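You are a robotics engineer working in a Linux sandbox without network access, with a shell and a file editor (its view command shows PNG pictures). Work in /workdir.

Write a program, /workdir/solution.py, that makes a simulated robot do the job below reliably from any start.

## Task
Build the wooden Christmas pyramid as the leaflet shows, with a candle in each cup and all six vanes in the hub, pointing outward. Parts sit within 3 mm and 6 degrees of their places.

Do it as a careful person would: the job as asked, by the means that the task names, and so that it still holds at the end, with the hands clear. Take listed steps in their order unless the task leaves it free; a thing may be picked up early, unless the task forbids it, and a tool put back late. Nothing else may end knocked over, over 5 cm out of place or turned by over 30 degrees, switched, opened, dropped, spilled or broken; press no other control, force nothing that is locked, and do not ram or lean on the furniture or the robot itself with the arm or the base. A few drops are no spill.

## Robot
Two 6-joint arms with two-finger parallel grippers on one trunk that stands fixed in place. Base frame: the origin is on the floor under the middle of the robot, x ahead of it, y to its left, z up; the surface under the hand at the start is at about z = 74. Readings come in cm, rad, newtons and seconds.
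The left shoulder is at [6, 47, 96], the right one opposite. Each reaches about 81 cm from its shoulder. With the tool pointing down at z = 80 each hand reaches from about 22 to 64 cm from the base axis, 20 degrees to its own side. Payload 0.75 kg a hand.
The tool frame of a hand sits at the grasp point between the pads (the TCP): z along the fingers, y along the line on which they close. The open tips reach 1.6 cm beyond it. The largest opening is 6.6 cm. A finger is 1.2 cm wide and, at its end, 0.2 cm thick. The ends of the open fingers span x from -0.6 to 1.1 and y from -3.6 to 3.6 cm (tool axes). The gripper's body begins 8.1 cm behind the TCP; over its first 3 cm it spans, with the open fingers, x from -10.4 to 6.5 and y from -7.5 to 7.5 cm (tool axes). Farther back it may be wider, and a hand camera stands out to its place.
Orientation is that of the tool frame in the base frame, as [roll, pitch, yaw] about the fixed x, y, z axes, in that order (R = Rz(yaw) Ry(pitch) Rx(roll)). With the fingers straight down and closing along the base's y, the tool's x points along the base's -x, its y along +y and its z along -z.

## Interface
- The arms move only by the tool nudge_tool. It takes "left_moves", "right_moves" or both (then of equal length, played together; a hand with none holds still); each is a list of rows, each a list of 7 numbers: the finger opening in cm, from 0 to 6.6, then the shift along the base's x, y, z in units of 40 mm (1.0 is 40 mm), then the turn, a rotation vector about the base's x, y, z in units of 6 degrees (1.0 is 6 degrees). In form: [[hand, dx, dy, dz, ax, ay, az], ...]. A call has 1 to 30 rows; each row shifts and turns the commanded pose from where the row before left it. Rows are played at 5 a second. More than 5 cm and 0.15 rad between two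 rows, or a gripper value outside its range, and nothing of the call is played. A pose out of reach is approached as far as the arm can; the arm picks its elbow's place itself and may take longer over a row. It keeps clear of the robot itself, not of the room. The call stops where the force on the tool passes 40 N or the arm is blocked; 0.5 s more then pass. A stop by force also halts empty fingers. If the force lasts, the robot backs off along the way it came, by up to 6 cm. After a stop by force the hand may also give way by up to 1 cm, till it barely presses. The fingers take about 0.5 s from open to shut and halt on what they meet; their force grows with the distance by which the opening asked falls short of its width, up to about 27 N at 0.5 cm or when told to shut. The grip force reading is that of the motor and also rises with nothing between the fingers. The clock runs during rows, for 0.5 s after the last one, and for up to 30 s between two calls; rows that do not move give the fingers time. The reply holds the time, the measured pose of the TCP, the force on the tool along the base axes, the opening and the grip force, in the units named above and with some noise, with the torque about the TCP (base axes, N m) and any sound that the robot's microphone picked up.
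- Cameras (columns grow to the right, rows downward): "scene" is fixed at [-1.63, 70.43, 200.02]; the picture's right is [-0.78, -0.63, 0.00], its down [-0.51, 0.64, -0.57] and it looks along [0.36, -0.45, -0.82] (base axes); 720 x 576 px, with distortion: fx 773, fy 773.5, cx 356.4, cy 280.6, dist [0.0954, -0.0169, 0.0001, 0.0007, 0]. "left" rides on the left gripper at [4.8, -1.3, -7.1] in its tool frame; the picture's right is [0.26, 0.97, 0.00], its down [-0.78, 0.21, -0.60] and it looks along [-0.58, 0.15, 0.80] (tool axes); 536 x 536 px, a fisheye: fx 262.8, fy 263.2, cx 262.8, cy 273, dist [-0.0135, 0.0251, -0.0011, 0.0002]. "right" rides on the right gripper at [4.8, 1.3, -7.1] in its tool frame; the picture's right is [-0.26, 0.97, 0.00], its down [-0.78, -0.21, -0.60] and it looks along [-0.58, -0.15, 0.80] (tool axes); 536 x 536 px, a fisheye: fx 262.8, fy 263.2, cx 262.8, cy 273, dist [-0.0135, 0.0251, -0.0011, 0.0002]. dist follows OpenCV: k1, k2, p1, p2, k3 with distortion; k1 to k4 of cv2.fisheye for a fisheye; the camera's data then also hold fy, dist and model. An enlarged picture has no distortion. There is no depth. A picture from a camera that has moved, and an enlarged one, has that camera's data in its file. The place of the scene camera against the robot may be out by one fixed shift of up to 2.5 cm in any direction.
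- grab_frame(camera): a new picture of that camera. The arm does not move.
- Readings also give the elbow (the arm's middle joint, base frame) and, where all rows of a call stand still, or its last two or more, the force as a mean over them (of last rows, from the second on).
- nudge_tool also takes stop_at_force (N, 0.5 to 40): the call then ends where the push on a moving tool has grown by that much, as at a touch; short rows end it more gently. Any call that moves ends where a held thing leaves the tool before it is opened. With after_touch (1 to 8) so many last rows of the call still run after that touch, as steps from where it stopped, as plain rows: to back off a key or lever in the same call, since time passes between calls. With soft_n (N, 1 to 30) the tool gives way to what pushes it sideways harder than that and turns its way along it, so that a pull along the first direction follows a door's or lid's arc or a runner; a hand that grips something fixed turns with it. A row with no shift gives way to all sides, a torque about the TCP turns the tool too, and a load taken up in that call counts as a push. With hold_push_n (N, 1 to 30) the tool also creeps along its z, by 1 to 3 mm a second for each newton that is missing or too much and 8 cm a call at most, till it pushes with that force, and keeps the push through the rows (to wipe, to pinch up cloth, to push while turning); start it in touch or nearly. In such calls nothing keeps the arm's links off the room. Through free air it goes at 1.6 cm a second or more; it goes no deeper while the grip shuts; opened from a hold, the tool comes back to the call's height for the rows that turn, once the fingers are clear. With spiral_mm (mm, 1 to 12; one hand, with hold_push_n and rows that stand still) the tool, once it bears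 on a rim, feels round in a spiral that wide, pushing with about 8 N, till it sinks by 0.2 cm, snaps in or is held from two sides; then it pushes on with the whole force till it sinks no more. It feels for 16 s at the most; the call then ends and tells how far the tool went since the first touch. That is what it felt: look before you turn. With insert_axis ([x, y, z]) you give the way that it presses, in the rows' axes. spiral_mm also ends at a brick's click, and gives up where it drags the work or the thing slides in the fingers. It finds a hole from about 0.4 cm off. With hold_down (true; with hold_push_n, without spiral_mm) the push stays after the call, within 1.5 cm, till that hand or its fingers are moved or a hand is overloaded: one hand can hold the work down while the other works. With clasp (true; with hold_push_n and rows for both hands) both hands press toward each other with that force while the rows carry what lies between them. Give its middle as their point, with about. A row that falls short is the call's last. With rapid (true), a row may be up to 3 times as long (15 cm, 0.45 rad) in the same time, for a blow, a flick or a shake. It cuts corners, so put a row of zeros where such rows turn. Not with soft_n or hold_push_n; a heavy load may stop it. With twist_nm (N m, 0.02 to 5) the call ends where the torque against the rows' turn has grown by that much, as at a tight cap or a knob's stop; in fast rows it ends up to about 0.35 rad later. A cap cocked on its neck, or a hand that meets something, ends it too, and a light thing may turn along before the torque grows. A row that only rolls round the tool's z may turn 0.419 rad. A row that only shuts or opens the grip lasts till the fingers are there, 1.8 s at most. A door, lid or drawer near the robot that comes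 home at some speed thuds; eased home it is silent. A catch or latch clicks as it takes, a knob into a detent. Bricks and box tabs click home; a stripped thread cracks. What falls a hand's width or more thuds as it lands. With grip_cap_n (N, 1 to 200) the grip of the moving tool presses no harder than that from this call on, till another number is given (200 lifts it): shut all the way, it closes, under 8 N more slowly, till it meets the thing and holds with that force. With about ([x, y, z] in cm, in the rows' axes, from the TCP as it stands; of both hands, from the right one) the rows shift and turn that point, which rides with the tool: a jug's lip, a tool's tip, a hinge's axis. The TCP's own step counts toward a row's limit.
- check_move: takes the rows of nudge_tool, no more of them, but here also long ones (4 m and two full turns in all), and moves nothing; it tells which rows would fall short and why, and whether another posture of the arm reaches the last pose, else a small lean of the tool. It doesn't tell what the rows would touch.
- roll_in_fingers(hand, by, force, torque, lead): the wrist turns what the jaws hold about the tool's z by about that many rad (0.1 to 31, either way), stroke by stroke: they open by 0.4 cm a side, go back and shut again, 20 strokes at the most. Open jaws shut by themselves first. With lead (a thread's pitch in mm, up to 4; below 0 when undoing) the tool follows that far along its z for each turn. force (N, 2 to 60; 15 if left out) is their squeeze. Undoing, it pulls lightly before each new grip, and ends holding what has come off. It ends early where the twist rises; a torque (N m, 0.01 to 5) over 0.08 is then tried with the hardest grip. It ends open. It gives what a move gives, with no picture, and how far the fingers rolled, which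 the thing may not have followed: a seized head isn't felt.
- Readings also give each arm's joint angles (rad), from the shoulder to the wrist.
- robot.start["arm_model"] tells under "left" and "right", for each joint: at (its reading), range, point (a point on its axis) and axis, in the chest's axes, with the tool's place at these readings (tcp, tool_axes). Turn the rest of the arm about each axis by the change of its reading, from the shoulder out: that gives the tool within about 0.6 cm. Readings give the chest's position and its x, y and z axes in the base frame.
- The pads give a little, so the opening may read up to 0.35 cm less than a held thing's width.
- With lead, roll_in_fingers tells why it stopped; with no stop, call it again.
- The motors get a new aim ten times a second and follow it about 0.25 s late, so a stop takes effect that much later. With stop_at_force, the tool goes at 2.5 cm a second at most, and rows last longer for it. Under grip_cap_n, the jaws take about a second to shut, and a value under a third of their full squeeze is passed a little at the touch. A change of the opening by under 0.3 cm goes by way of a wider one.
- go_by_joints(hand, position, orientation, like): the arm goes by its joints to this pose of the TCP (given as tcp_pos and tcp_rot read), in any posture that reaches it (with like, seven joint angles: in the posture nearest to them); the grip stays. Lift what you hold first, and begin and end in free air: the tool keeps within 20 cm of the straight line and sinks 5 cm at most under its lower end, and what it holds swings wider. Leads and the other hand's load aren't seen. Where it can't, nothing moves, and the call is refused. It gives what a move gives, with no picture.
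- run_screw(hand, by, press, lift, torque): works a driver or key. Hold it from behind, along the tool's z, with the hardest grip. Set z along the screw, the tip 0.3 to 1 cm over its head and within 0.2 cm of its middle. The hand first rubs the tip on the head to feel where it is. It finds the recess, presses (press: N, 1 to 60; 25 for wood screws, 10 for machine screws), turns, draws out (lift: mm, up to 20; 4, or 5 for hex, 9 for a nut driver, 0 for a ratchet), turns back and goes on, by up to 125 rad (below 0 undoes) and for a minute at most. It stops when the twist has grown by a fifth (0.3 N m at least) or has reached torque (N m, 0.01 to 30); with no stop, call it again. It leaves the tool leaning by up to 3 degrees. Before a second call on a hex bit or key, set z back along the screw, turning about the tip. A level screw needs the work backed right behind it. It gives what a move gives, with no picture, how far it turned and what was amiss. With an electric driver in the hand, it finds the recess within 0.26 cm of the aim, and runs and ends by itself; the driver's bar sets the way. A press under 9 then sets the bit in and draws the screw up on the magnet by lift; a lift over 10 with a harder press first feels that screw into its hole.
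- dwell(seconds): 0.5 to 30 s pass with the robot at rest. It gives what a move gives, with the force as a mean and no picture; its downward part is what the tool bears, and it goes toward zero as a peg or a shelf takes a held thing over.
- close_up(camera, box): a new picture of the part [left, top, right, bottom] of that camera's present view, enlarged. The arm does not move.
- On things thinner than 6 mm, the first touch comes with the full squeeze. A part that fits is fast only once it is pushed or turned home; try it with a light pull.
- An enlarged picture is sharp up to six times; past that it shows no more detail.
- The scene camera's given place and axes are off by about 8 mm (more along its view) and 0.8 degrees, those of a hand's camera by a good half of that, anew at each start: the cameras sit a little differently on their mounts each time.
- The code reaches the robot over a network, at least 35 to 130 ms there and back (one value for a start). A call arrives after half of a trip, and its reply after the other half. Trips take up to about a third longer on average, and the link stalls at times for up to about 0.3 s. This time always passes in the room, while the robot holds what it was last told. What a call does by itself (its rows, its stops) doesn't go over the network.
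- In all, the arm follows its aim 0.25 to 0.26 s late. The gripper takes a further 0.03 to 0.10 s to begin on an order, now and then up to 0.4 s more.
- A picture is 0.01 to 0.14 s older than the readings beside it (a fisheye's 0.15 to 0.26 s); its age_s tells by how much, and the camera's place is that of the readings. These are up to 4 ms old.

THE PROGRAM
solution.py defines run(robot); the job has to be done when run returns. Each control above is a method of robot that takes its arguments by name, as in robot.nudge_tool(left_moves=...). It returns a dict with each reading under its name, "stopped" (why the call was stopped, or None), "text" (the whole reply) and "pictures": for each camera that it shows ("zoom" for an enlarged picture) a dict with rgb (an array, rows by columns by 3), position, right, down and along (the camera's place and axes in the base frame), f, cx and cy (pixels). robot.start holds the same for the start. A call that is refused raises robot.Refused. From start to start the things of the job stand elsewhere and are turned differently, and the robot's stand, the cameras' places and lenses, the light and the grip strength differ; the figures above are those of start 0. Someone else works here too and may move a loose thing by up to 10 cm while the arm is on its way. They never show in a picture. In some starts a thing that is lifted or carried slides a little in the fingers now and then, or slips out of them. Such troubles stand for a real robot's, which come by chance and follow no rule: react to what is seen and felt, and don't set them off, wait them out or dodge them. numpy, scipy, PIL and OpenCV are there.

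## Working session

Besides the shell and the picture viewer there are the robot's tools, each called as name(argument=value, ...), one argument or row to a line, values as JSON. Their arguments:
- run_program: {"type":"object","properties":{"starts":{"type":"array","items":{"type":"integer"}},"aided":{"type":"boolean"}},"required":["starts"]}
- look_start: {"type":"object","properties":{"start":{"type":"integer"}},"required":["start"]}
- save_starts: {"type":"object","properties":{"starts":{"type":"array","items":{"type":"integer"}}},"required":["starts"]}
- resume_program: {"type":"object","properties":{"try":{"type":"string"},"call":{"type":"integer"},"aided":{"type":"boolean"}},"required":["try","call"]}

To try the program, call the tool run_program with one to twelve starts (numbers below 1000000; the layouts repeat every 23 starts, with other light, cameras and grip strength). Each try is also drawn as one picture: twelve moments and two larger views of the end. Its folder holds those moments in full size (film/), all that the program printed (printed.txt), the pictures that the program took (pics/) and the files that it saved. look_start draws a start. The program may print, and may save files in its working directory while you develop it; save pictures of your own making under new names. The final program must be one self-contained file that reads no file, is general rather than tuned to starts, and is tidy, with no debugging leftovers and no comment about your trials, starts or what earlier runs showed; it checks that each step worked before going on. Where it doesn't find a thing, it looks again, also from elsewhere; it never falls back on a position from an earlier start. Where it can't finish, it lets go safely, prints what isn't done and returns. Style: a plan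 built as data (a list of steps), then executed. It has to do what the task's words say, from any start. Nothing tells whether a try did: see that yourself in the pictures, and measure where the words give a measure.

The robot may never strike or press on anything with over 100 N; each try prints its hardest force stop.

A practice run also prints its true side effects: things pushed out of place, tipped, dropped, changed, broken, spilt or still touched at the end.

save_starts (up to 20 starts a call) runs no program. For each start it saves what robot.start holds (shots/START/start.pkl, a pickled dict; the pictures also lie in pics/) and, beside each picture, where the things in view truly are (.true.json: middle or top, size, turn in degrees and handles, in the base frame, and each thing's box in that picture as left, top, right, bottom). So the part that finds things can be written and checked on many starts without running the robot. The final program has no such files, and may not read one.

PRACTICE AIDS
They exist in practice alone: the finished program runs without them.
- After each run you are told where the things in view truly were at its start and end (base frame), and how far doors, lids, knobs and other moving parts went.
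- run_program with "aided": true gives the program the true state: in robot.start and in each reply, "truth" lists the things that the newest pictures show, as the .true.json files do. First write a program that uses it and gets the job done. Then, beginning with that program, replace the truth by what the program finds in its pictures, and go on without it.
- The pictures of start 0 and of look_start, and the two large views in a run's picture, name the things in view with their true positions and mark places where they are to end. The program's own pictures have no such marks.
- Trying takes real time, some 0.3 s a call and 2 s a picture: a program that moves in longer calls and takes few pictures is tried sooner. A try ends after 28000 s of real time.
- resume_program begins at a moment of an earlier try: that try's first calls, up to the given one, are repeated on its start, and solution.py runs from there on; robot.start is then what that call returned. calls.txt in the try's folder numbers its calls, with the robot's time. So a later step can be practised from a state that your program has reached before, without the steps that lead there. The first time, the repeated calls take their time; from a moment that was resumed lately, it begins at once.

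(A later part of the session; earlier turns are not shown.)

```bash
cd /workdir; cat src/00_head.py src/10_geometry.py src/20_shape.py src/30_parts.py
```

```text
"""Builds the wooden Christmas pyramid with two soft arms, guided by their hand cameras."""

from collections import namedtuple
from functools import cached_property

import cv2
import numpy as np
from numpy.linalg import norm
from scipy.linalg import block_diag
from scipy.ndimage import uniform_filter1d
from scipy.spatial import ConvexHull
from scipy.spatial.transform import Rotation

# ---------------------------------------------------------------- geometry (cm, rad)

X, Y, Z = np.eye(3)
DEG = np.pi / 180
TABLE = 74.0
RANDOM = np.random.default_rng(0)


def unit(v):
    v = np.asarray(v, float)
    return v / (np.sqrt((v * v).sum(-1, keepdims=True)) + 1e-12)


def turn(vector):
    return cv2.Rodrigues(np.asarray(vector, float))[0]


def turn_vector(R):
    return Rotation.from_matrix(R).as_rotvec()


def turn_onto(a, b):
    """The smallest rotation that takes the direction a to the direction b."""
    axis = np.cross(a, b)
    if norm(axis) < 1e-9:
        return np.eye(3) if a @ b > 0 else turn(np.pi * unit(np.cross(a, [0.3, 0.8, 0.5])))
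    return turn(unit(axis) * np.arctan2(norm(axis), a @ b))


def angle(a, b):
    return float(np.arccos(np.clip(unit(a) @ unit(b), -1, 1)))


def pose(R=None, p=(0, 0, 0)):
    T = np.eye(4)
    if R is not None:
        T[:3, :3] = R
    T[:3, 3] = p
    return T


def inverse(T):
    return pose(T[:3, :3].T, -T[:3, 3] @ T[:3, :3])


def shifted(T, shift):
    return pose(T[:3, :3], T[:3, 3] + shift)


def place(T, points):
    return np.asarray(points, float) @ T[:3, :3].T + T[:3, 3]


def unplace(T, points):
    return (np.asarray(points, float) - T[:3, 3]) @ T[:3, :3]


def twist(v):
    return pose(turn(v[3:]), v[:3])


def gap(A, B):
    """Shift and rotation vector from pose A to pose B, in the outer axes."""
    return B[:3, 3] - A[:3, 3], turn_vector(B[:3, :3] @ A[:3, :3].T)


def blend(A, B, share):
    shift, spin = gap(A, B)
    return pose(turn(spin * share) @ A[:3, :3], A[:3, 3] + shift * share)


def ring(count, phase=0.0):
    a = (np.arange(count) + phase) * 2 * np.pi / count
    return np.c_[np.cos(a), np.sin(a), 0 * a]


def shares(length, spacing, least=1):
    count = max(least, int(round(length / spacing)))
    return (np.arange(count) + 0.5) / count


def ramp(value, low, high):
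    return np.clip((value - low) / (high - low), 0, 1)


# ---------------------------------------------------------------- shapes

PALE, DARK, RED, GREEN, BRASS, BLACK, PAPER, BLUE, HOLE = range(9)


class Shape:
    """A rigid body as edges to look for, surface points and convex solids."""

    def __init__(self):
        self.edges, self.limbs, self.skin, self.hulls = [], [], [], []
        self.portable, self.rocking = False, 0.002

    def edge(self, points, along, first, second, colour, bevel=0.0):
        """Edge points between two faces, given by their normals."""
        ones = np.ones((len(points), 1))
        self.edges.append(np.hstack([points, ones * along, ones * first, ones * second, ones * colour, ones * bevel]))

    def line(self, a, b, first, second, colour, bevel=0.0):
        length = norm(b - a)
        points = a + shares(length, 0.2 + length / 25, 2)[:, None] * (b - a)
        self.edge(points, unit(b - a), first, second, colour, bevel)

    def cover(self, points, normals, colour):
        ones = np.ones((len(points), 1))
        self.skin.append(np.hstack([points, ones * normals, ones * colour]))

    def turned(self, profile, colour, at=(0, 0, 0)):
        """A lathe part; the profile lists (radius, height) from the foot up."""
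        path = np.array([(0, profile[0][1]), *profile, (0, profile[-1][1])], float)
        steps = np.diff(path, axis=0)
        normals = unit(steps[:, ::-1] * [1, -1])
        run = []
        for i, (r, z) in enumerate(profile):
            a, b = normals[i], normals[i + 1]
            bend = np.arctan2(a[0] * b[1] - a[1] * b[0], a @ b)
            if abs(bend) > 0.6:
                out = ring(int(16 + 7 * r))
                self.edge(at + r * out + z * Z, np.cross(Z, out), a[0] * out + a[1] * Z, b[0] * out + b[1] * Z, colour)
            run.append(at + r * ring(24 if r > 3 else 10) + z * Z)
            if bend < -0.01 or i == len(profile) - 1:
                if np.ptp(np.vstack(run)[:, 2]) > 0.05:
                    self.hulls.append(np.vstack(run))
                run = run[-1:]
        for start, step, n in zip(path, steps, normals):
            if abs(n[0]) > 0.5 and norm(step) > 0.25:
                for r, z in start + shares(norm(step), 0.25 + norm(step) / 25)[:, None] * step:
                    self.limbs.append([[*(at + z * Z), r, *n, colour]])
            for r, z in start + shares(norm(step), 0.7 + norm(step) / 15)[:, None] * step:
                out = ring(int(5 + 4 * r), z)
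                self.cover(at + r * out + z * Z, n[0] * out + n[1] * Z, colour)
        return self

    def prism(self, outline, low, high, colour, T=np.eye(4), bevel=0.0):
        """A convex outline, listed anticlockwise, drawn up from low to high."""
        flat = np.array(outline, float)
        foot, top = (place(T, np.c_[flat, np.full(len(flat), z)]) for z in (low, high))
        up = T[:3, 2]
        sides = unit(np.cross(np.roll(foot, -1, 0) - foot, up))
        for i, side in enumerate(sides):
            j = (i + 1) % len(flat)
            self.line(foot[i], foot[j], side, -up, colour, bevel)
            self.line(top[i], top[j], side, up, colour, bevel)
            self.line(foot[i], top[i], sides[i - 1], side, colour, bevel)
            for s in shares(high - low, 0.7):
                spread = shares(norm(foot[j] - foot[i]), 0.9)[:, None] * (foot[j] - foot[i])
                self.cover(foot[i] + spread + s * (high - low) * up, side, colour)
        size = np.ptp(flat, axis=0)
        grid = np.meshgrid(*(flat[:, k].min() + size[k] * shares(size[k], 0.45 + size[k] / 30) for k in (0, 1)))
        face = place(T, np.c_[grid[0].ravel(), grid[1].ravel(), np.full(grid[0].size, low)])
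        face = face[(face @ sides.T < (foot * sides).sum(1)).all(1)]
        self.cover(face, -up, colour)
        self.cover(face + (high - low) * up, up, colour)
        self.hulls.append(np.vstack([foot, top]))
        return self

    def box(self, low, high, colour, bevel=0.0):
        outline = [(low[0], low[1]), (high[0], low[1]), (high[0], high[1]), (low[0], high[1])]
        return self.prism(outline, low[2], high[2], colour, bevel=bevel)

    def bore(self, at, radius, facing=Z):
        out = ring(16)
        self.edge(at + radius * out, np.cross(Z, out), facing, -out, HOLE)
        return self

    def slot(self, T, length, width):
        corners = place(T, np.array([(-1, -1, 0), (1, -1, 0), (1, 1, 0), (-1, 1, 0)]) * [length / 2, width / 2, 0])
        for a, b in zip(corners, np.roll(corners, -1, 0)):
            self.line(a, b, Z, unit(np.cross(Z, b - a)), HOLE)
        return self

    def done(self):
        self.edges, self.skin = np.vstack(self.edges), np.vstack(self.skin)
        self.limbs = np.vstack(self.limbs) if self.limbs else np.zeros((0, 7))
        self.solids = [np.unique(ConvexHull(h).equations.round(4) + 0.0, axis=0) for h in self.hulls]
        self.planes, self.splits = np.vstack(self.solids), np.cumsum([len(s) for s in self.solids])[:-1]
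        self.colour, self.plain = int(self.skin[0, 6]), np.ptp(self.skin[:, 6]) == 0
        self.middles = np.array([(h.min(0) + h.max(0)) / 2 for h in self.hulls])
        self.radii = np.array([norm(h - m, axis=1).max() for h, m in zip(self.hulls, self.middles)])
        self.corners = np.vstack(self.hulls)
        self.low, self.high = self.corners.min(0), self.corners.max(0)
        self.middle = (self.low + self.high) / 2
        self.radius = norm(self.corners - self.middle, axis=1).max()
        cloud = np.vstack([self.corners, self.edges[:, :3], self.skin[:, :3]])
        self.cloud = cloud[np.unique(np.round(cloud / (0.3 + self.radius / 22)), axis=0, return_index=True)[1]]
        return self

    @cached_property
    def rests(self):
        """The poses in which the body can lie on the table, upright first."""
        if not self.portable:
            return [pose(p=TABLE * Z)]
        weights = [ConvexHull(h).volume for h in self.hulls]
        centre = np.average([h.mean(0) for h in self.hulls], axis=0, weights=weights)
        faces = ConvexHull(self.corners).equations
        found = {}
        for *down, offset in faces[np.argsort(faces[:, 2])]:
            height = -offset - centre @ down
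            if (faces[:, :3] @ (centre + height * np.array(down)) + faces[:, 3]).max() < 1e-6:
                found.setdefault(round(height, 1), pose(turn_onto(np.array(down), -Z), (TABLE - offset) * Z))
        return [T for k, (height, T) in enumerate(found.items()) if k == 0 or height < min(found) + 2.5]

    def hides(self, eye, points, margin):
        """Which points lie behind or inside the body, seen from the eye."""
        hidden = np.zeros(len(points), bool)
        rays = points - eye
        to = self.middles - eye
        near = (to * to).sum(1) - (unit(rays) @ to.T) ** 2 < (self.radii + max(margin, 0)) ** 2
        for k in np.flatnonzero(near.any(0)):
            pick = np.flatnonzero(near[:, k] & ~hidden)
            planes = self.solids[k]
            rate = rays[pick] @ planes[:, :3].T + 1e-12
            cut = (margin - planes[:, :3] @ eye - planes[:, 3]) / rate
            enter = np.where(rate < 0, cut, 0).max(1, initial=0)
            hidden[pick] = enter < np.where(rate > 0, cut, 1).min(1, initial=1)
        return hidden

    def beyond(self, points):
        """How far each point lies outside the bounding box."""
        return np.maximum(points - self.high, self.low - points).max(-1)

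    def distances(self, points):
        """A lower bound of each point's distance from the body; below zero inside."""
        heights = self.planes[:, :3] @ points.T + self.planes[:, 3:]
        return np.min([part.max(0) for part in np.split(heights, self.splits)], axis=0)

    def distance(self, points, limit):
        points = points[self.beyond(points) < limit]
        return min(limit, self.distances(points).min()) if len(points) else limit

    def outline(self, eye):
        """Edge points that face the eye: place, direction, outward side, colour, whether on the silhouette."""
        P, along, first, second = (self.edges[:, k:k + 3] for k in (0, 3, 6, 9))
        colour, bevel = self.edges[:, 12], self.edges[:, 13:]
        view = unit(eye - P)
        a, b = (first * view).sum(1), (second * view).sum(1)
        hole = colour == HOLE
        side = unit(np.cross(view, along))
        side *= np.sign((side * np.where(hole[:, None], second, first + second)).sum(1, keepdims=True) + 1e-9)
        rim = (np.minimum(a, b) < 0) & ~hole
        keep = np.where(hole, a > 0.15, (np.maximum(a, b) > 0) & (rim | (np.minimum(a, b) > 0.2)))
        keep &= np.abs((along * view).sum(1)) < 0.97
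        core = (first + second) / (1 + (first * second).sum(1, keepdims=True))
        P = P + bevel * (np.where(rim[:, None], side, unit(core)) - core)
        centre, r, nr, nz = self.limbs[:, :3], *self.limbs[:, 3:6].T
        to = eye - centre
        cosine = (nr * r - nz * to[:, 2]) / (nr * np.hypot(to[:, 0], to[:, 1]) + 1e-9)
        found = [(P[keep], along[keep], side[keep], colour[keep], rim[keep])]
        keep = np.abs(cosine) < 0.9
        for way in (-1, 1):
            a = np.arctan2(to[:, 1], to[:, 0]) + way * np.arccos(np.clip(cosine, -1, 1))
            out = np.c_[np.cos(a), np.sin(a), 0 * a]
            limb = (centre + r[:, None] * out, nr[:, None] * Z - nz[:, None] * out,
                    nr[:, None] * out + nz[:, None] * Z, self.limbs[:, 6], keep)
            found.append([v[keep] for v in limb])
        return [np.concatenate(v) for v in zip(*found)]


# ---------------------------------------------------------------- the kit and the robot's body

CUPS = 9.2 * ring(4, 0.5)
CUP_FLOOR, CUP_RIM = 2.2, 3.7
POST_X, POST_SHOULDER, POST_TOP = 6.4, 16.5, 18.1
SPINDLE_LENGTH, CAROUSEL_TOP = 19.8, 2.4
HUB_TOP, HUB_BORE, TAB = 2.2, 1.6, 1.9
SLOTS = [pose(turn(Z * k * 60 * DEG)) @ pose(p=[3.4, 0, HUB_TOP]) for k in range(6)]
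RACK_SLOTS = [pose(turn(Z * 90 * DEG), [x, 0, 2.6]) for x in np.arange(-12.5, 13, 5)]
CANDLE_HOLES = [pose(p=[x, 0, 0.5]) for x in (-6, -2, 2, 6)]
HOMES = {"candle": ("holder", CANDLE_HOLES),
         "vane": ("rack", [slot @ pose(turn(Z * way)) for slot in RACK_SLOTS for way in (0, np.pi)])}
BLADE = pose(turn(X * 32 * DEG), [0, 0, 0.9])
PINCH = np.array([0.33, 0, 1.3])
WIDE = 6.6


def make_shapes():
    base = Shape().turned([(10.97, 0), (10.97, 1.35), (10.49, 2.2)], DARK)
    for at in CUPS:
        base.turned([(1.43, 2.24), (1.43, 2.32), (1.04, 2.32), (1.04, CUP_RIM)], BRASS, at).bore(at + CUP_RIM * Z, 0.72)
    for x in (-POST_X, POST_X):
        base.turned([(0.89, 2.2), (0.89, 4), (0.65, 4.7), (0.85, 7), (0.65, 14), (0.89, 15), (0.89, POST_SHOULDER),
                     (0.39, POST_SHOULDER), (0.39, 17.96), (0.26, POST_TOP)], PALE, x * X)
    base.turned([(1.075, 2.2), (1.075, CUP_RIM)], BRASS).bore(CUP_RIM * Z, 0.515)
    candle = Shape().turned([(0.59, 0), (0.69, 0.12), (0.69, 6.4), (0.2, 7.2)], RED)
    spindle = Shape().turned([(0.36, 0), (0.49, 0.14), (0.49, 1.6), (4.79, 1.6), (4.79, CAROUSEL_TOP),
                              (0.49, CAROUSEL_TOP), (0.49, 19.66), (0.36, SPINDLE_LENGTH)], PALE)
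    fir = Shape().turned([(2.6, 0), (2.6, 0.88), (1.98, 2), (2.2, 2), (2.2, 2.88), (1.62, 4), (1.8, 4), (1.8, 4.88),
                          (1.18, 6), (1.3, 6), (1.3, 6.88), (0.7, 8)], GREEN).bore(8 * Z, 0.56).bore(0 * Z, 0.6, -Z)
    bar = Shape().box([-8, -1.3, 0], [8, 1.3, 1.2], RED)
    for x, radius in ((-POST_X, 0.45), (0, 0.57), (POST_X, 0.45)):
        bar.bore(x * X + 1.2 * Z, radius)
    hub = Shape().turned([(4.6, 0), (4.6, 2.11), (4.5, HUB_TOP), (1.09, HUB_TOP), (1.09, 4.58), (0.4, 5.2)], DARK)
    for slot in SLOTS:
        hub.slot(slot, 1.46, 0.47)
    vane = Shape().box([-0.9, -0.585, 0], [1.5, 0.585, 1.6], PALE, 0.06)
    vane.box([-0.7, -0.18, -TAB], [0.7, 0.18, 0], PALE, 0.05)
    half = [(1.49, 0.55), (7.39, 2.1), (8.91, 1.43), (9.2, 1.0)]
    vane.prism([(x, -y) for x, y in half] + half[::-1], -0.13, 0.13, PALE, BLADE, 0.04)
    rack = Shape().box([-14.5, -2, 0], [14.5, 2, 0.5], PALE, 0.05).box([-14.5, -1.75, 0.5], [14.5, 1.75, 2.6], PALE, 0.05)
    for slot in RACK_SLOTS:
        rack.slot(slot, 1.55, 0.5)
    holder = Shape().box([-8.5, -2.2, 0], [8.5, 2.2, 2], PALE)
    for hole in CANDLE_HOLES:
        holder.bore(hole[:3, 3] + 1.5 * Z, 0.82)
    stand = Shape().box([-3.5, -3.5, 0], [3.5, 3.5, 2], PALE).bore(2 * Z, 0.62)
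    leaflet = Shape().prism([(0, -21), (29.7, -21), (29.7, 21), (0, 21)], 0, 0.1, PAPER, pose(turn(-Y * 61.5 * DEG), 0.2 * Z))
    leaflet.skin = [skin[(skin[:, 2] < 4) & (skin[:, 5] > -0.1)] for skin in leaflet.skin]
    shapes = dict(base=base, candle=candle, spindle=spindle, fir=fir, crossbar=bar, hub=hub, vane=vane,
                  rack=rack, holder=holder, stand=stand, leaflet=leaflet)
    for part in (candle, spindle, fir, bar, hub, vane):
        part.portable = True
    spindle.rocking = vane.rocking = 0.02
    return {kind: shape.done() for kind, shape in shapes.items()}


SHAPES = make_shapes()
```

```bash
cd /workdir; cat src/35_kin.py src/37_body.py src/40_view.py src/45_belief.py
```

```text
# ---------------------------------------------------------------- arm kinematics

SIDE = {"left": -1, "right": 1}
OTHER = {"left": "right", "right": "left"}
UPPER, FORE, HAND, BEND = 30.585, 30.0, 19.97, 0.196
LOW = np.array([-1.4, -1.6, 0.5, -2.8, 0.22, -2.88])
HIGH = np.array([1.5, 1.17, 2.9, 2.8, 2.08, 2.88])
PARK = np.array([0.0, -0.9, 2.35, 0.0, 1.1, 0.0])


def about_z(a):
    c, s = np.cos(a), np.sin(a)
    return np.array([[c, -s, 0], [s, c, 0], [0, 0, 1]])


def about_y(a):
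    c, s = np.cos(a), np.sin(a)
    return np.array([[c, 0, s], [0, 1, 0], [-s, 0, c]])


def shoulder(hand):
    return np.array([6.0, -47.0 * SIDE[hand], 96.0])


def chain(hand, q):
    """The tool's pose, and a point and the axis of each joint."""
    s, root = SIDE[hand], shoulder(hand)
    waist = about_z(s * q[0])
    elbow = root + UPPER * waist @ about_y(q[1] + BEND)[:, 2]
    fore = waist @ about_y(q[1] + q[2]) @ about_z(s * q[3])
    wrist = elbow + FORE * fore[:, 2]
    R = fore @ about_y(q[4]) @ about_z(s * q[5])
    axes = np.array([s * Z, waist[:, 1], waist[:, 1], s * fore[:, 2], fore[:, 1], s * R[:, 2]])
    return pose(R, wrist + HAND * R[:, 2]), np.array([root, root, elbow, wrist, wrist, wrist]), axes


def forward(hand, q):
    return chain(hand, q)[0]


def jacobian(hand, q):
    T, points, axes = chain(hand, q)
    return np.vstack([np.cross(axes, T[:3, 3] - points).T, axes.T])


def joints_for(hand, T):
    """Elbow-up joint angles for one tool pose or a stack of them."""
    s = SIDE[hand]
    x, y, z = np.moveaxis(T[..., :3, 3] - HAND * T[..., :3, 2] - shoulder(hand), -1, 0)
    waist, r = np.arctan2(y, x), np.hypot(x, y)
    fold = np.arccos(np.clip((r * r + z * z - UPPER ** 2 - FORE ** 2) / (2 * UPPER * FORE), -1, 1))
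    lean = np.arctan2(r, z) - np.arctan2(FORE * np.sin(fold), UPPER + FORE * np.cos(fold))
    pitch = lean + fold
    across = np.stack([-np.sin(waist), np.cos(waist), 0 * waist], -1)
    along = np.stack([np.cos(waist) * np.sin(pitch), np.sin(waist) * np.sin(pitch), np.cos(pitch)], -1)
    M = np.stack([np.cross(across, along), across, along], -2) @ T[..., :3, :3]
    return np.stack([s * waist, lean - BEND, fold + BEND, s * np.arctan2(M[..., 1, 2], M[..., 0, 2]),
                     np.arccos(np.clip(M[..., 2, 2], -1, 1)), s * np.arctan2(M[..., 2, 1], -M[..., 2, 0])], -1)


def slack(q):
    """How far a posture stays from the joints' ends and from singular postures."""
    return np.minimum(q - LOW, HIGH - q).min(-1)


def gravity(hand, q):
    """The torque of the arm's weight on each joint, in N m."""
    T, points, axes = chain(hand, q)
    centres = np.array([(points[1] + 2 * points[2]) / 3, (points[2] + points[3]) / 2, points[3] + 8 * T[:3, 2]])
    carried = np.array([[0, 0, 0], [1, 1, 1], [0, 1, 1], [0, 0, 1], [0, 0, 1], [0, 0, 1]]) * [0.08, 0.08, 0.08]
    levers = ((centres[None] - points[:, None]) * carried[..., None]).sum(1)
    return (np.cross(levers, -Z) * axes).sum(1)


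def make_finger(side):
    """A finger in the tool's axes, with the jaws shut."""
    def corner(x, z, outer):
        return np.array([x, side * (0.02 + 0.097 * (1.5 - z) + outer * (0.2 + 0.348 * (1.5 - z))), z])

    finger = Shape()
    blade = [(2.0, -4.3), (0.87, 1.6), (-0.14, 1.6), (-2.5, -5.0)]
    faces = unit([[0, -side, -0.097], [0, side, 0.445]])
    for a, b in zip(blade, blade[1:]):
        for outer, face in enumerate(faces):
            finger.line(corner(*a, outer), corner(*b, outer), face, unit([b[1] - a[1], 0, a[0] - b[0]]), BLACK)
    root = [(2.0, -4.3), (3.0, -4.9), (3.2, -5.8), (2.6, -8.1), (-2.6, -8.1), (-2.5, -5.0)]
    for outline in (blade, root):
        finger.hulls.append(np.array([corner(*a, outer) for a in outline for outer in (0, 1)]))
        finger.cover(finger.hulls[-1], faces[0], BLACK)
    return finger.done()


def make_palm(side):
    palm = Shape().box([-2.5, -7.8, -10.7], [2.2, 7.8, -7.8], BLACK).box([-3.5, -3.4, -22], [3, 3.4, -10], BLACK)
    palm.box([-11, -2.8, -15], [-3, 2.8, -10], BLACK)
    return palm.box([2, 1.3 * side - 1.4, -9.5], [6.8, 1.3 * side + 1.4, -6.6], BLACK).done()


FINGERS = {side: make_finger(side) for side in (-1, 1)}
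PALMS = {hand: make_palm(side) for hand, side in SIDE.items()}
LINK = Shape().turned([(3.2, -3), (3.2, FORE + 2)], BLACK).done()
BEAM_CORNER = np.array([17.0, 86.0])
MOUNTS = {hand: pose(turn(Z * side * 14.8 * DEG) @ turn(-Y * 36.6 * DEG) @ turn(Z * 90 * DEG), [4.82, 1.29 * side, -7.11])
          for hand, side in SIDE.items()}


def finger_bodies(T, opening):
    return [(FINGERS[side], shifted(T, T[:3, 1] * side * opening / 2)) for side in (-1, 1)]


def arm_bodies(hand, T, opening):
    """Fingers, palm, forearm and upper arm, each as (shape, pose)."""
    _, joints, axes = chain(hand, joints_for(hand, T))
    bodies = finger_bodies(T, opening) + [(PALMS[hand], T)]
    for k in (2, 1):
        along = unit(joints[k + 1] - joints[k])
        bodies.append((LINK, pose(np.c_[np.cross(axes[1], along), axes[1], along], joints[k])))
    return bodies


def clearance(movers, others, limit):
    """The least distance between two lists of bodies, up to the limit."""
    if not others:
        return limit
    middles = np.array([place(T, shape.middle) for shape, T in others])
    radii = np.array([shape.radius for shape, _ in others])
    for shape, T in movers:
        for k in np.flatnonzero(shape.beyond(unplace(T, middles)) < radii + limit):
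            other, between = others[k][0], inverse(others[k][1]) @ T
            limit = other.distance(place(between, shape.cloud), limit)
            limit = shape.distance(unplace(between, other.cloud), limit)
    return limit


def headroom(bodies):
    return min((shape.corners @ T[2, :3]).min() + T[2, 3] for shape, T in bodies) - TABLE


def concealed(bodies, eye, points):
    """Which points the bodies hide from the eye."""
    hidden = np.zeros(len(points), bool)
    rays = unit(points - eye)
    for shape, T in bodies:
        to = place(T, shape.middle) - eye
        if len(points) and to @ to - max((rays @ to).max(), 0) ** 2 < (shape.radius + 0.1) ** 2:
            hidden |= shape.hides(unplace(T, eye), unplace(T, points), 0.08 if shape.colour == BLACK else 0.02)
    return hidden


# ---------------------------------------------------------------- pictures

def likeness(rgb):
    """How well colours match each material, along a new last axis."""
    level = np.log(rgb + np.float32(8))
    rg, gb, light = level[..., 0] - level[..., 1], level[..., 1] - level[..., 2], rgb.max(-1)
    wood = ramp(rg + gb, 0.12, 0.35) * ramp(rg, 0.02, 0.12) * ramp(rg - gb, 0.8, 0.55)
    return np.stack([
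        wood * ramp(gb - rg, -0.2, -0.05),
        ramp(rg, 0.03, 0.15) * ramp(rg - gb, 0.85, 0.6) * ramp(gb - rg, 0.3, 0.1),
        ramp(rg - gb, 0.3, 0.55) * ramp(rg, 0.3, 0.5),
        ramp(gb - rg, 0.2, 0.4) * ramp(rg, -0.02, -0.12),
        ramp(gb - rg, 0.1, 0.3) * ramp(gb, 0.35, 0.6) * ramp(rg, -0.15, -0.05),
        ramp(light, 100, 70) * ramp(np.abs(rg) + np.abs(gb), 0.5, 0.3),
        ramp(light, 100, 140) * ramp(rg + gb, -0.1, 0) * ramp(rg + gb, 0.6, 0.45),
        ramp(rg + gb, -0.08, -0.2) * ramp(gb, 0.05, 0),
        np.ones_like(rg)], -1)


class View:
    """One picture with its lens and, once situated, the place of its camera."""

    def __init__(self, picture):
        self.arm = self.readings = self.T = self.robot = None
        self.rgb = cv2.GaussianBlur(np.asarray(picture["rgb"], np.float32), (0, 0), 0.7)
        self.size = np.array(self.rgb.shape[1::-1])
        self.focal = np.array([picture["f"], picture.get("fy", picture["f"])])
        self.centre = np.array([picture["cx"], picture["cy"]])
        self.fisheye = picture.get("model") == "fisheye"
        self.dist = picture.get("dist")

    @cached_property
    def materials(self):
        return np.moveaxis(likeness(self.rgb) * 255, -1, 0).astype(np.uint8)

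    def project(self, points):
        """Pixels of points in the camera's axes."""
        flat, depth, k = points[..., :2], points[..., 2:], self.dist
        if self.fisheye:
            r = norm(flat, axis=-1, keepdims=True) + 1e-9
            a = np.arctan2(r, depth)
            flat = flat / r * a * np.polyval([*k[3::-1], 1], np.minimum(a * a, 2.5))
        else:
            flat = flat / np.maximum(depth, 0.01)
            if k is not None:
                r2 = np.minimum((flat * flat).sum(-1, keepdims=True), 1.5)
                skew = np.array([k[3], k[2]])
                flat = flat * (1 + k[0] * r2 + k[1] * r2 * r2 + 2 * (flat @ skew)[..., None]) + r2 * skew
        return flat * self.focal + self.centre

    def holds(self, pixels, border=3):
        inside = ((pixels > border) & (pixels < self.size - 1 - border)).all(-1)
        if self.fisheye:
            inside &= norm((pixels - self.centre) / self.focal, axis=-1) < 1.03
        return inside

    def uncovered(self, bodies):
        """The pixels that show none of the bodies."""
        mask = np.ones(self.size[::-1], np.uint8)
        for shape, T in bodies:
            for hull in shape.hulls:
                if len(hull) <= 16:
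                    hull = (hull[:, None] + hull).reshape(-1, 3) / 2
                points = place(inverse(self.T) @ T, hull)
                points = points[points[:, 2] > 0.15 * norm(points, axis=1)]
                if len(points):
                    outline = cv2.convexHull(self.project(points).round().astype(np.int32))
                    cv2.polylines(cv2.fillConvexPoly(mask, outline, 0), [outline], True, 0, 3)
        return mask > 0

    def sample(self, pixels):
        flat = pixels.reshape(len(pixels), -1, 2).astype(np.float32)
        found = cv2.remap(self.rgb, flat, None, cv2.INTER_LINEAR, borderMode=cv2.BORDER_REPLICATE)
        return found.reshape(*pixels.shape[:-1], 3)

    def frames(self, points, along, side):
        """Pixel, outward normal in the picture and pixels per cm for edge points in the camera's axes."""
        pixels = self.project(points)
        normals = unit(self.project(points + 1e-3 * along) - pixels)[:, ::-1] * [1, -1]
        scale = ((self.project(points + 1e-3 * side) - pixels) * normals).sum(1) * 1e3
        return pixels, normals * np.sign(scale)[:, None], np.abs(scale)

    def edges_near(self, pixels, normals, colour, rim, reach):
        """The likeliest edges on each normal: their offsets in pixels and their weights."""
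        steps = np.arange(-reach - 5, reach + 6)
        lines = pixels[:, None] + steps[:, None] * normals[:, None]
        beside = (normals[:, ::-1] * [1, -1])[:, None, None] * np.array([-2.5, -0.8, 0.8, 2.5])[:, None]
        strips = self.sample(lines[:, :, None] + beside)
        profile = strips.mean(2)
        level = uniform_filter1d(profile, 13, axis=1, mode="nearest")[:, 1:-1] + 14

        def contrast(change):
            grey = change.mean(-1, keepdims=True)
            return np.sqrt(grey[..., 0] ** 2 + 3 * ((change - grey) ** 2).sum(-1))

        change = profile[:, 2:] - profile[:, :-2]
        level = level[:, 4:-4]
        before, power, after = (contrast(change[:, 4 + k:change.shape[1] - 4 + k] / level) for k in (-1, 0, 1))
        askew = contrast((strips[:, 5:-5, 3] - strips[:, 5:-5, 0]) / level) / 2.5
        match = likeness(profile)[np.arange(len(pixels)), :, colour]
        inner, outer = match[:, 2:-8], match[:, 8:-2]
        match = np.where(rim[:, None], inner * (1 - 0.5 * outer), 0.6 * np.minimum(inner, outer))
        match = np.where(colour[:, None] == HOLE, change[:, 4:-4].sum(-1) < 0, match)
        weight = (0.06 + match) * power ** 2 / (power ** 2 + 0.008) * ramp(askew / (power + 1e-6), 0.7, 0.3)
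        weight *= (power > before) & (power >= after) & (power > 0.03)
        offset = steps[5:-5] + np.clip((after - before) / (2 * (2 * power - before - after) + 1e-6), -0.5, 0.5)
        best = np.argsort(-weight, axis=1)[:, :4]
        return np.take_along_axis(offset, best, 1), np.take_along_axis(weight, best, 1)


# ---------------------------------------------------------------- one estimate of arms, cameras and things

def adjoint(T):
    R = T[:3, :3]
    return np.block([[R, np.cross(T[:3, 3], R.T).T], [0 * R, R]])


def spread(shift, spin, R=np.eye(3)):
    """A pose covariance from deviations along and about the outer axes, in the axes R."""
    axes = np.kron(np.eye(2), R)
    return axes.T @ np.diag(np.r_[np.ones(3) * shift, np.ones(3) * spin] ** 2) @ axes


class Belief:
    """A Kalman filter over a tree of nodes, each of which rides on its parent."""

    def __init__(self):
        self.nodes, self.cov = [], np.zeros((0, 0))

    def add(self, node, cov):
        node.slots = slice(len(self.cov), len(self.cov) + len(cov))
        self.cov = block_diag(self.cov, cov)
        self.nodes.append(node)

    def rates(self, node, other=None):
        """How each error moves the node against the other one, in the node's axes."""
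        rates = np.zeros((6, len(self.cov)))
        for link, sign in ((node, 1), (other, -1)):
            while link is not None:
                rates[:, link.slots] += sign * link.rates()
                link = link.parent
        return adjoint(inverse(node.T)) @ rates

    def fade(self, slots, keep, cov):
        self.cov[slots] *= keep
        self.cov[:, slots] *= keep
        self.cov[slots, slots] += cov

    def correct(self, rates, before, after, change):
        gain = np.linalg.solve(before, rates @ self.cov).T
        self.cov -= gain @ (before - after) @ gain.T
        self.cov = (self.cov + self.cov.T) / 2
        step = gain @ change
        for node in self.nodes:
            node.correct(step[node.slots])


class Frame:
    def __init__(self, belief, parent, local, cov):
        self.belief, self.parent, self.local = belief, parent, local
        belief.add(self, cov)

    @property
    def T(self):
        return self.local if self.parent is None else self.parent.T @ self.local

    def rates(self):
        return adjoint(self.T)

    def correct(self, step):
        self.local = self.local @ twist(step)

    def doubt(self, shift, spin, about):
        """The covariance of shifts along and turns about the axes of another pose."""
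        between = adjoint(inverse(self.T) @ about)
        return between @ spread(shift, spin) @ between.T

    def loosen(self, shift, spin, about):
        self.belief.fade(self.slots, 1, self.doubt(shift, spin, about))

    def put(self, parent, T, shift, spin, about):
        """Forget the old place: the frame now rides on the parent, at about T."""
        self.parent, self.local = parent, T if parent is None else inverse(parent.T) @ T
        self.belief.fade(self.slots, 0, self.doubt(shift, spin, about))


class Thing(Frame):
    def __init__(self, belief, kind):
        super().__init__(belief, None, np.eye(4), np.eye(6))
        self.kind, self.shape = kind, SHAPES[kind]
        self.seat, self.grip, self.failures = None, None, []

    @property
    def body(self):
        return self.shape, self.T

    @property
    def middle(self):
        return place(self.T, self.shape.middle)

    def lay(self, T, doubt):
        """The thing is loose, at about T; unless it leans on something, the table settles its height and tilt."""
        shape, flat, self.seat = self.shape, on_table(self.shape, T), None
        spin, middle = min(2 * doubt / shape.radius, 0.15), pose(p=place(T, shape.middle))
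        if not shape.portable or abs(headroom([(shape, T)])) < 0.25 and angle(flat[:3, 2], T[:3, 2]) < 0.06:
            self.put(None, flat, [doubt, doubt, 0.01], [shape.rocking, shape.rocking, spin], middle)
        else:
            self.put(None, T, doubt, spin, middle)


# ---------------------------------------------------------------- fitting a shape's edges to pictures

Fit = namedtuple("Fit", "T change cov quality seen")


def edges_in_view(shape, T, view, blockers):
    eye = unplace(T, view.T[:3, 3])
    points, along, side, colour, rim = shape.outline(eye)
    C = inverse(view.T) @ T
    pixels, normals, scale = view.frames(place(C, points), along @ C[:3, :3].T, side @ C[:3, :3].T)
    probes = points + 0.03 * side + 0.06 * unit(eye - points)
    keep = ~shape.hides(eye, probes, -0.015)
    whole = keep.sum()
    keep &= view.holds(pixels)
    blockers = blockers + [body for body in view.robot if body[0] is not shape]
    keep[keep] = ~concealed(blockers, view.T[:3, 3], place(T, probes[keep]))
    if shape.plain:
        rim[rim & keep] = ~shape.hides(eye, 3 * probes[rim & keep] - 2 * eye + 0.3 * side[rim & keep], 0)
    rates = scale[:, None] * np.c_[side, np.cross(points, side)]
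    return [v[keep] for v in (pixels, normals, colour.astype(int), rim, scale, rates)], keep.sum() / np.clip(whole, 1, 200)


def settle_on_edges(rates, offsets, weights, noise, stiffness, so_far, steps, widths):
    """Pull each trial step onto the edges with a narrowing tolerance and keep the best one."""
    trust = min(1.0, 60 / len(rates))
    products = (rates[:, :, None] * rates[:, None]).reshape(-1, 36)
    for width in widths:
        variance = noise ** 2 + width ** 2
        misses = (offsets - (steps @ rates.T)[..., None]).astype(np.float32)
        votes = weights * np.exp(-np.minimum(misses ** 2 / (2 * variance[:, None]).astype(np.float32), 30))
        support = votes.sum(-1)
        pull = trust / (support + 0.1) / variance
        normal = stiffness + ((support * pull) @ products).reshape(-1, 6, 6)
        worth = trust * np.log1p(support / 0.1).sum(1) - 0.5 * ((steps + so_far) @ stiffness * (steps + so_far)).sum(1)
        force = ((votes * offsets).sum(-1) * pull) @ rates - stiffness @ so_far
        steps = np.linalg.solve(normal, force[..., None])[..., 0]
    best = worth.argmax()
    return steps[best], np.linalg.inv(normal[best]), support[best]


def fit(shape, start, cov, views, blockers):
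    """The pose near start that lays the shape's edges on those in the views; None if too little shows."""
    T, change, doubt, stiffness = start, np.zeros(6), cov, np.linalg.inv(cov)
    for stage in range(5):
        parts, seen, widest = [], 0, 0
        for view in views:
            (pixels, normals, colour, rim, scale, rates), share = edges_in_view(shape, T, view, blockers)
            if len(pixels) >= 8:
                reach = int(min(3 * np.sqrt(np.percentile((rates @ doubt * rates).sum(1), 90)) + 4, 48))
                parts.append((rates, *view.edges_near(pixels, normals, colour, rim, reach), scale, rim))
                seen, widest = max(seen, share), max(widest, reach)
        if not parts:
            return None
        rates, offsets, weights, scale, rim = map(np.concatenate, zip(*parts))
        steps = np.zeros((1, 6))
        if stage < 2 and widest > 7:
            steps = np.vstack([steps, 1.2 * RANDOM.multivariate_normal(np.zeros(6), doubt, widest, method="eigh")])
        widths = np.r_[np.geomspace(widest / 5, 0.7, 7), 0.5]
        step, after, support = settle_on_edges(rates, offsets, weights, np.hypot(0.6, 0.015 * scale), stiffness,
                                               change, steps, widths)
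        T = T @ twist(step)
        change = np.r_[gap(np.eye(4), inverse(start) @ T)]
        doubt = 2 * after + 0.02 * np.outer(step, step) + (0.04 * cov if stage == 0 else 0)
        if np.abs(rates @ step).max() < 2.5:
            break
    return Fit(T, change, after, np.average(np.minimum(support / 0.25, 1), weights=0.3 + 0.7 * rim), seen)
```

```bash
cd /workdir; cat src/55_arm.py src/60_cell.py src/65_route.py
```

```text
# ---------------------------------------------------------------- driving an arm

class Setback(Exception):
    """A step did not work out; it may be tried again."""


class Arm:
    """One arm: the errors of its readings, and moves that make up for its sag and friction."""

    PLAY = np.array([3.8, 10.5, 7.5, 2.5, 2.0, 4.5]) * 1e-3
    GIVE = np.array([8.0, 2.8, 3.1, 15.0, 14.0, 30.0]) * 1e-3
    WOBBLE = spread(0.06, 0.002)

    def __init__(self, cell, hand):
        self.cell, self.hand, self.parent = cell, hand, None
        self.errors = np.zeros(19)
        self.offsets, self.bending, self.footing, self.wobble = np.split(self.errors, [6, 10, 13])
        deviations = np.r_[0.02, 0.02, 0.02, 0.03, 0.03, 0.045, 0.002, 0.003, 0.01, 0.01, 0.3, 0.3, 0.4]
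        cell.belief.add(self, block_diag(np.diag(deviations ** 2), self.WOBBLE))
        self.camera = Frame(cell.belief, self, MOUNTS[hand], spread([0.28, 0.28, 0.55], 0.006))
        self.lens = View(cell.robot.start["pictures"][hand])
        self.q, self.opening = None, WIDE
        self.read(cell.robot.start)
        self.aim = forward(hand, self.q - self.GIVE * gravity(hand, self.q))

    def read(self, reply):
        hand = self.hand
        q = np.delete(reply[hand + "_joint angles"], 2)
        told = pose(Rotation.from_euler("xyz", reply[hand + "_tcp_rot"]).as_matrix(), reply[hand + "_tcp_pos"])
        J = jacobian(hand, q)[:3]
        q = q + J.T @ np.linalg.solve(J @ J.T + 100 * np.eye(3), told[:3, 3] - forward(hand, q)[:3, 3])
        if self.q is not None:
            keep = np.exp(-max(norm(q - self.q) - 0.003, 0))
            self.wobble *= keep
            self.cell.belief.fade(slice(self.slots.stop - 6, self.slots.stop), keep, (1 - keep ** 2) * self.WOBBLE)
        self.q, self.load, self.width = q, gravity(hand, q), reply[hand + "_gripper_width"]
        self.correct(0)

    def correct(self, step):
        self.errors += step
        bent = self.q + self.offsets + np.r_[0, self.bending, 0] * self.load
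        T, self.pivots, self.axes = chain(self.hand, bent)
        self.T = shifted(T, self.footing) @ twist(self.wobble)

    def rates(self):
        screws = np.vstack([np.cross(self.pivots + self.footing, self.axes).T, self.axes.T])
        return np.hstack([screws, (screws * self.load)[:, 1:5], np.eye(6, 3), adjoint(self.T)])

    def readings_for(self, T):
        """The joint readings at which the tool truly has this pose."""
        q = joints_for(self.hand, shifted(T @ inverse(twist(self.wobble)), -self.footing)) - self.offsets
        return q - np.r_[0, self.bending, 0] * gravity(self.hand, q)

    @property
    def held(self):
        return next((thing for thing in self.cell.things if thing.parent is self), None)

    @property
    def partner(self):
        return self.cell.arms[OTHER[self.hand]]

    @property
    def bodies(self):
        return arm_bodies(self.hand, self.T, self.width)

    def send(self, aims, **options):
        """Play commanded poses as rows; tell why the robot stopped, if it did."""
        rows, last = [], self.aim
        for aim in aims:
            shift, spin = gap(last, aim)
            count = int(max(norm(shift) / 4.8, norm(spin) / 0.145)) + 1
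            row = [float(v) for v in (self.opening, *shift / count / 4, *spin / count / (6 * DEG))]
            rows += [row] * count
            last = aim
        for first in range(0, len(rows), 30):
            reply = self.cell.call("nudge_tool", **{self.hand + "_moves": rows[first:first + 30]}, **options)
            if reply["stopped"]:
                self.aim = forward(self.hand, self.q)
                return reply["stopped"]
        self.aim = last
        return None

    def follow(self, poses, free=True):
        """Go through true tool poses. In free air, what is left over corrects the next move."""
        aims, last, lead = [], self.q, np.zeros(6)
        for T in poses:
            q = self.readings_for(T)
            lead = np.clip(lead + (q - last) / 0.001, -1, 1)
            command = q + lead * self.PLAY - self.GIVE * gravity(self.hand, q)
            aims.append(forward(self.hand, command))
            last = q
        stopped = self.send(aims + aims[-1:])
        if stopped:
            raise Setback(f"the {self.hand} arm stopped: {stopped}")
        if free:
            miss = last - self.q
            self.aim = forward(self.hand, command - (0.5 + 0.45 * ramp(np.abs(miss), 0.004, 0.012)) * miss)

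    def glide(self, T, pace=1.0, free=True):
        """A straight move, at so many cm a row."""
        shift, spin = gap(self.T, T)
        count = int(max(norm(shift), 25 * norm(spin)) / pace) + 1
        self.follow([blend(self.T, T, k / count) for k in range(1, count + 1)], free)

    def miss(self, T, point=PINCH):
        return place(T, point) - place(self.T, point)

    def settle(self, T, within, point=PINCH):
        """Correct until a point of the tool is that near its place."""
        for _ in range(10):
            if norm(self.miss(T, point) * [1, 1, 0.5]) < within and norm(gap(self.T, T)[1]) < 0.02:
                break
            self.glide(T)

    def jaws(self, opening):
        self.opening = float(np.clip(opening, 0, WIDE))
        self.send([self.aim] * 3)


# ---------------------------------------------------------------- the robot with what it knows of the table

GOOD_FIT = 0.42


class Cell:
    def __init__(self, robot):
        self.robot, self.reply = robot, robot.start
        self.belief, self.things, self.table = Belief(), [], None
        self.arms = {hand: Arm(self, hand) for hand in SIDE}

    def call(self, name, **arguments):
        reply = getattr(self.robot, name)(**arguments)
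        if "left_tcp_pos" in reply:
            self.reply = reply
            self.recall(reply)
        return reply

    def recall(self, reply):
        for arm in self.arms.values():
            arm.read(reply)

    def all(self, kind):
        return [thing for thing in self.things if thing.kind == kind]

    def bodies(self, without=()):
        return [thing.body for thing in self.things if thing not in without]

    def inland(self, points):
        """How far points lie inside the table's edge."""
        return -(points[..., :2] @ self.table[:, :2].T + self.table[:, 2]).max(-1)

    def picture(self, arm, points=None):
        """The wide view of a hand's camera, or a close-up that takes in the points."""
        self.call("dwell", seconds=0.5)
        if points is None:
            view = View(self.call("grab_frame", camera=arm.hand)["pictures"][arm.hand])
        else:
            pixels = arm.lens.project(unplace(arm.camera.T, points))
            low, high = np.clip([pixels.min(0), pixels.max(0)], 50, arm.lens.size - 50)
            half = np.clip((high - low).max() / 2 + 12, 45, 190)
            middle = np.clip((low + high) / 2, 40 + half, arm.lens.size - 40 - half)
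            box = [int(v) for v in (*(middle - half), *(middle + half))]
            view = View(self.call("close_up", camera=arm.hand, box=box)["pictures"]["zoom"])
        view.arm, view.readings = arm, {key: value for key, value in self.reply.items() if key != "pictures"}
        self.situate(view)
        return view

    def situate(self, view):
        """Give the view its camera's place and the parts of the robot that may show in it."""
        arm = view.arm
        view.T, view.robot = arm.camera.T, finger_bodies(arm.T, arm.width) + arm.partner.bodies

    def measure(self, node, shape, view, blockers, jolt=None):
        """Fit a shape that rides on the node and, if it fits well, correct the estimate.

        The jolt is the covariance of a sudden shift, which is believed only if it fits clearly better.
        """
        self.situate(view)
        rates = self.belief.rates(node, view.arm.camera)
        ray = unplace(node.T, view.T[:3, 3]) - shape.middle
        before = rates @ self.belief.cov @ rates.T + spread(0.008 + 0.0004 * norm(ray), 0.015 / shape.radius)
        before[:3, :3] += np.outer(ray, ray) * 0.003 ** 2
        found = fit(shape, node.T, before, [view], blockers)
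        if found and found.quality < 0.72 and found.seen > 0.25 and jolt is not None:
            other = fit(shape, node.T, before + jolt, [view], blockers)
            if other and other.quality > max(found.quality + 0.1, 0.55) and other.seen > 0.25:
                self.belief.fade(node.slots, 1, jolt)
                found, before = other, before + jolt
        if found and found.quality > GOOD_FIT and found.seen > 0.12:
            self.belief.correct(rates, before, found.cov, found.change)
        return found

    def track(self, thing, view, jolt=0.0):
        """How well the view shows the thing near its place, from 0 to 1; None if it can't tell."""
        free = 1 if thing.shape.portable else 0
        cov = thing.doubt([0.5, 0.5, 0.4 * free], [0.1 * free, 0.1 * free, 0.15], pose(p=thing.middle))
        found = self.measure(thing, thing.shape, view, self.bodies([thing]), jolt ** 2 * cov if jolt else None)
        return found.quality if found and found.seen > (0.12 if found.quality > GOOD_FIT else 0.3) else None


# ---------------------------------------------------------------- ways through free air

class Space:
    """The room that the things, the table and the rest of the robot leave to one arm and its load."""

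    def __init__(self, arm, without=(), partner=True):
        self.hand = arm.hand
        self.obstacles = arm.cell.bodies([arm.held, *without]) + (arm.partner.bodies if partner else [])

    def room(self, T, opening, load=None, limit=5.0):
        movers = arm_bodies(self.hand, T, opening)[:-1] + ([(load[0], T @ load[1])] if load else [])
        corners = np.vstack([place(at, shape.corners) for shape, at in movers])
        limit = min(limit, corners[:, 2].min() - TABLE, (corners[:, ::2] - BEAM_CORNER).max(1).min())
        return clearance(movers, self.obstacles, limit)


def apart(A, B):
    return norm(A[:3, 3] - B[:3, 3]) + 11 * norm(A[:3, :3] - B[:3, :3])


def swing(hand, a, b, step):
    """Tool poses about a step apart, as the joints turn evenly from a to b."""
    coarse = [forward(hand, q) for q in np.linspace(a, b, 5)]
    count = int(sum(map(apart, coarse, coarse[1:])) / step) + 1
    return [forward(hand, q) for q in np.linspace(a, b, count + 1)[1:]]


def find_route(arm, goal):
    """Postures between which the arm can swing freely to the goal, or None."""
    hand, space, held = arm.hand, Space(arm), arm.held
    load, width = held and (held.shape, held.local), max(arm.width, arm.opening)
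    ends = [(T, space.room(T, width, load)) for T in (arm.T, goal)]

    def passable(a, b):
        poses, k = swing(hand, a, b, 1.0), 0
        while k < len(poses):
            room = space.room(poses[k], width, load, 7.0)
            need = min(2.5, *(min(0.7 * r, r - 0.1) + 0.12 * norm(poses[k][:3, 3] - T[:3, 3]) for T, r in ends))
            if room < need:
                return False
            k += max(1, int(room - need + 1))
        return True

    trees = [[[joints_for(hand, T)]] for T, _ in ends]
    if passable(trees[0][0][0], trees[1][0][0]):
        return trees[0][0] + trees[1][0]
    for attempt in range(160):
        mine, theirs = trees[attempt % 2], trees[1 - attempt % 2]
        branch = mine[-1] if attempt < 10 else mine[RANDOM.integers(len(mine))]
        T = forward(hand, branch[-1])
        q = joints_for(hand, shifted(T, 4 * Z - 2.5 * T[:3, 2]))
        if attempt >= 10:
            towards = (q, PARK, theirs[-1][-1])[RANDOM.integers(3)]
            q = branch[-1] + RANDOM.uniform(0.1, 1) * (towards - branch[-1] + RANDOM.normal(0, 0.2, 6))
        q = np.clip(q, LOW, HIGH)
        if passable(branch[-1], q):
            mine.append(branch + [q])
            for other in sorted(theirs, key=lambda path: norm(path[-1] - q))[:2]:
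                if passable(q, other[-1]):
                    return (mine[-1] + other[::-1])[::-1 if attempt % 2 else 1]
    return None


def travel(arm, goal, short=0.0):
    """Go to the goal through free air, or as far as where the tool is so many cm short of it."""
    route = find_route(arm, goal)
    if route is None:
        raise Setback(f"no free way for the {arm.hand} arm")
    poses = [T for a, b in zip(route, route[1:]) for T in swing(arm.hand, a, b, 0.5)]
    while poses and norm(poses[-1][:3, 3] - goal[:3, 3]) < short:
        poses.pop()
    rows, k = [], 0
    while k < len(poses):
        rows.append(poses[k])
        k += int(min(6 if arm.held else 8, 1.7 * np.sqrt(min(k + 1, len(poses) - k))))
    if rows:
        arm.follow(rows + poses[-1:])


def park(arm):
    goal = forward(arm.hand, PARK)
    if apart(arm.T, goal) > 5:
        travel(arm, goal)
```

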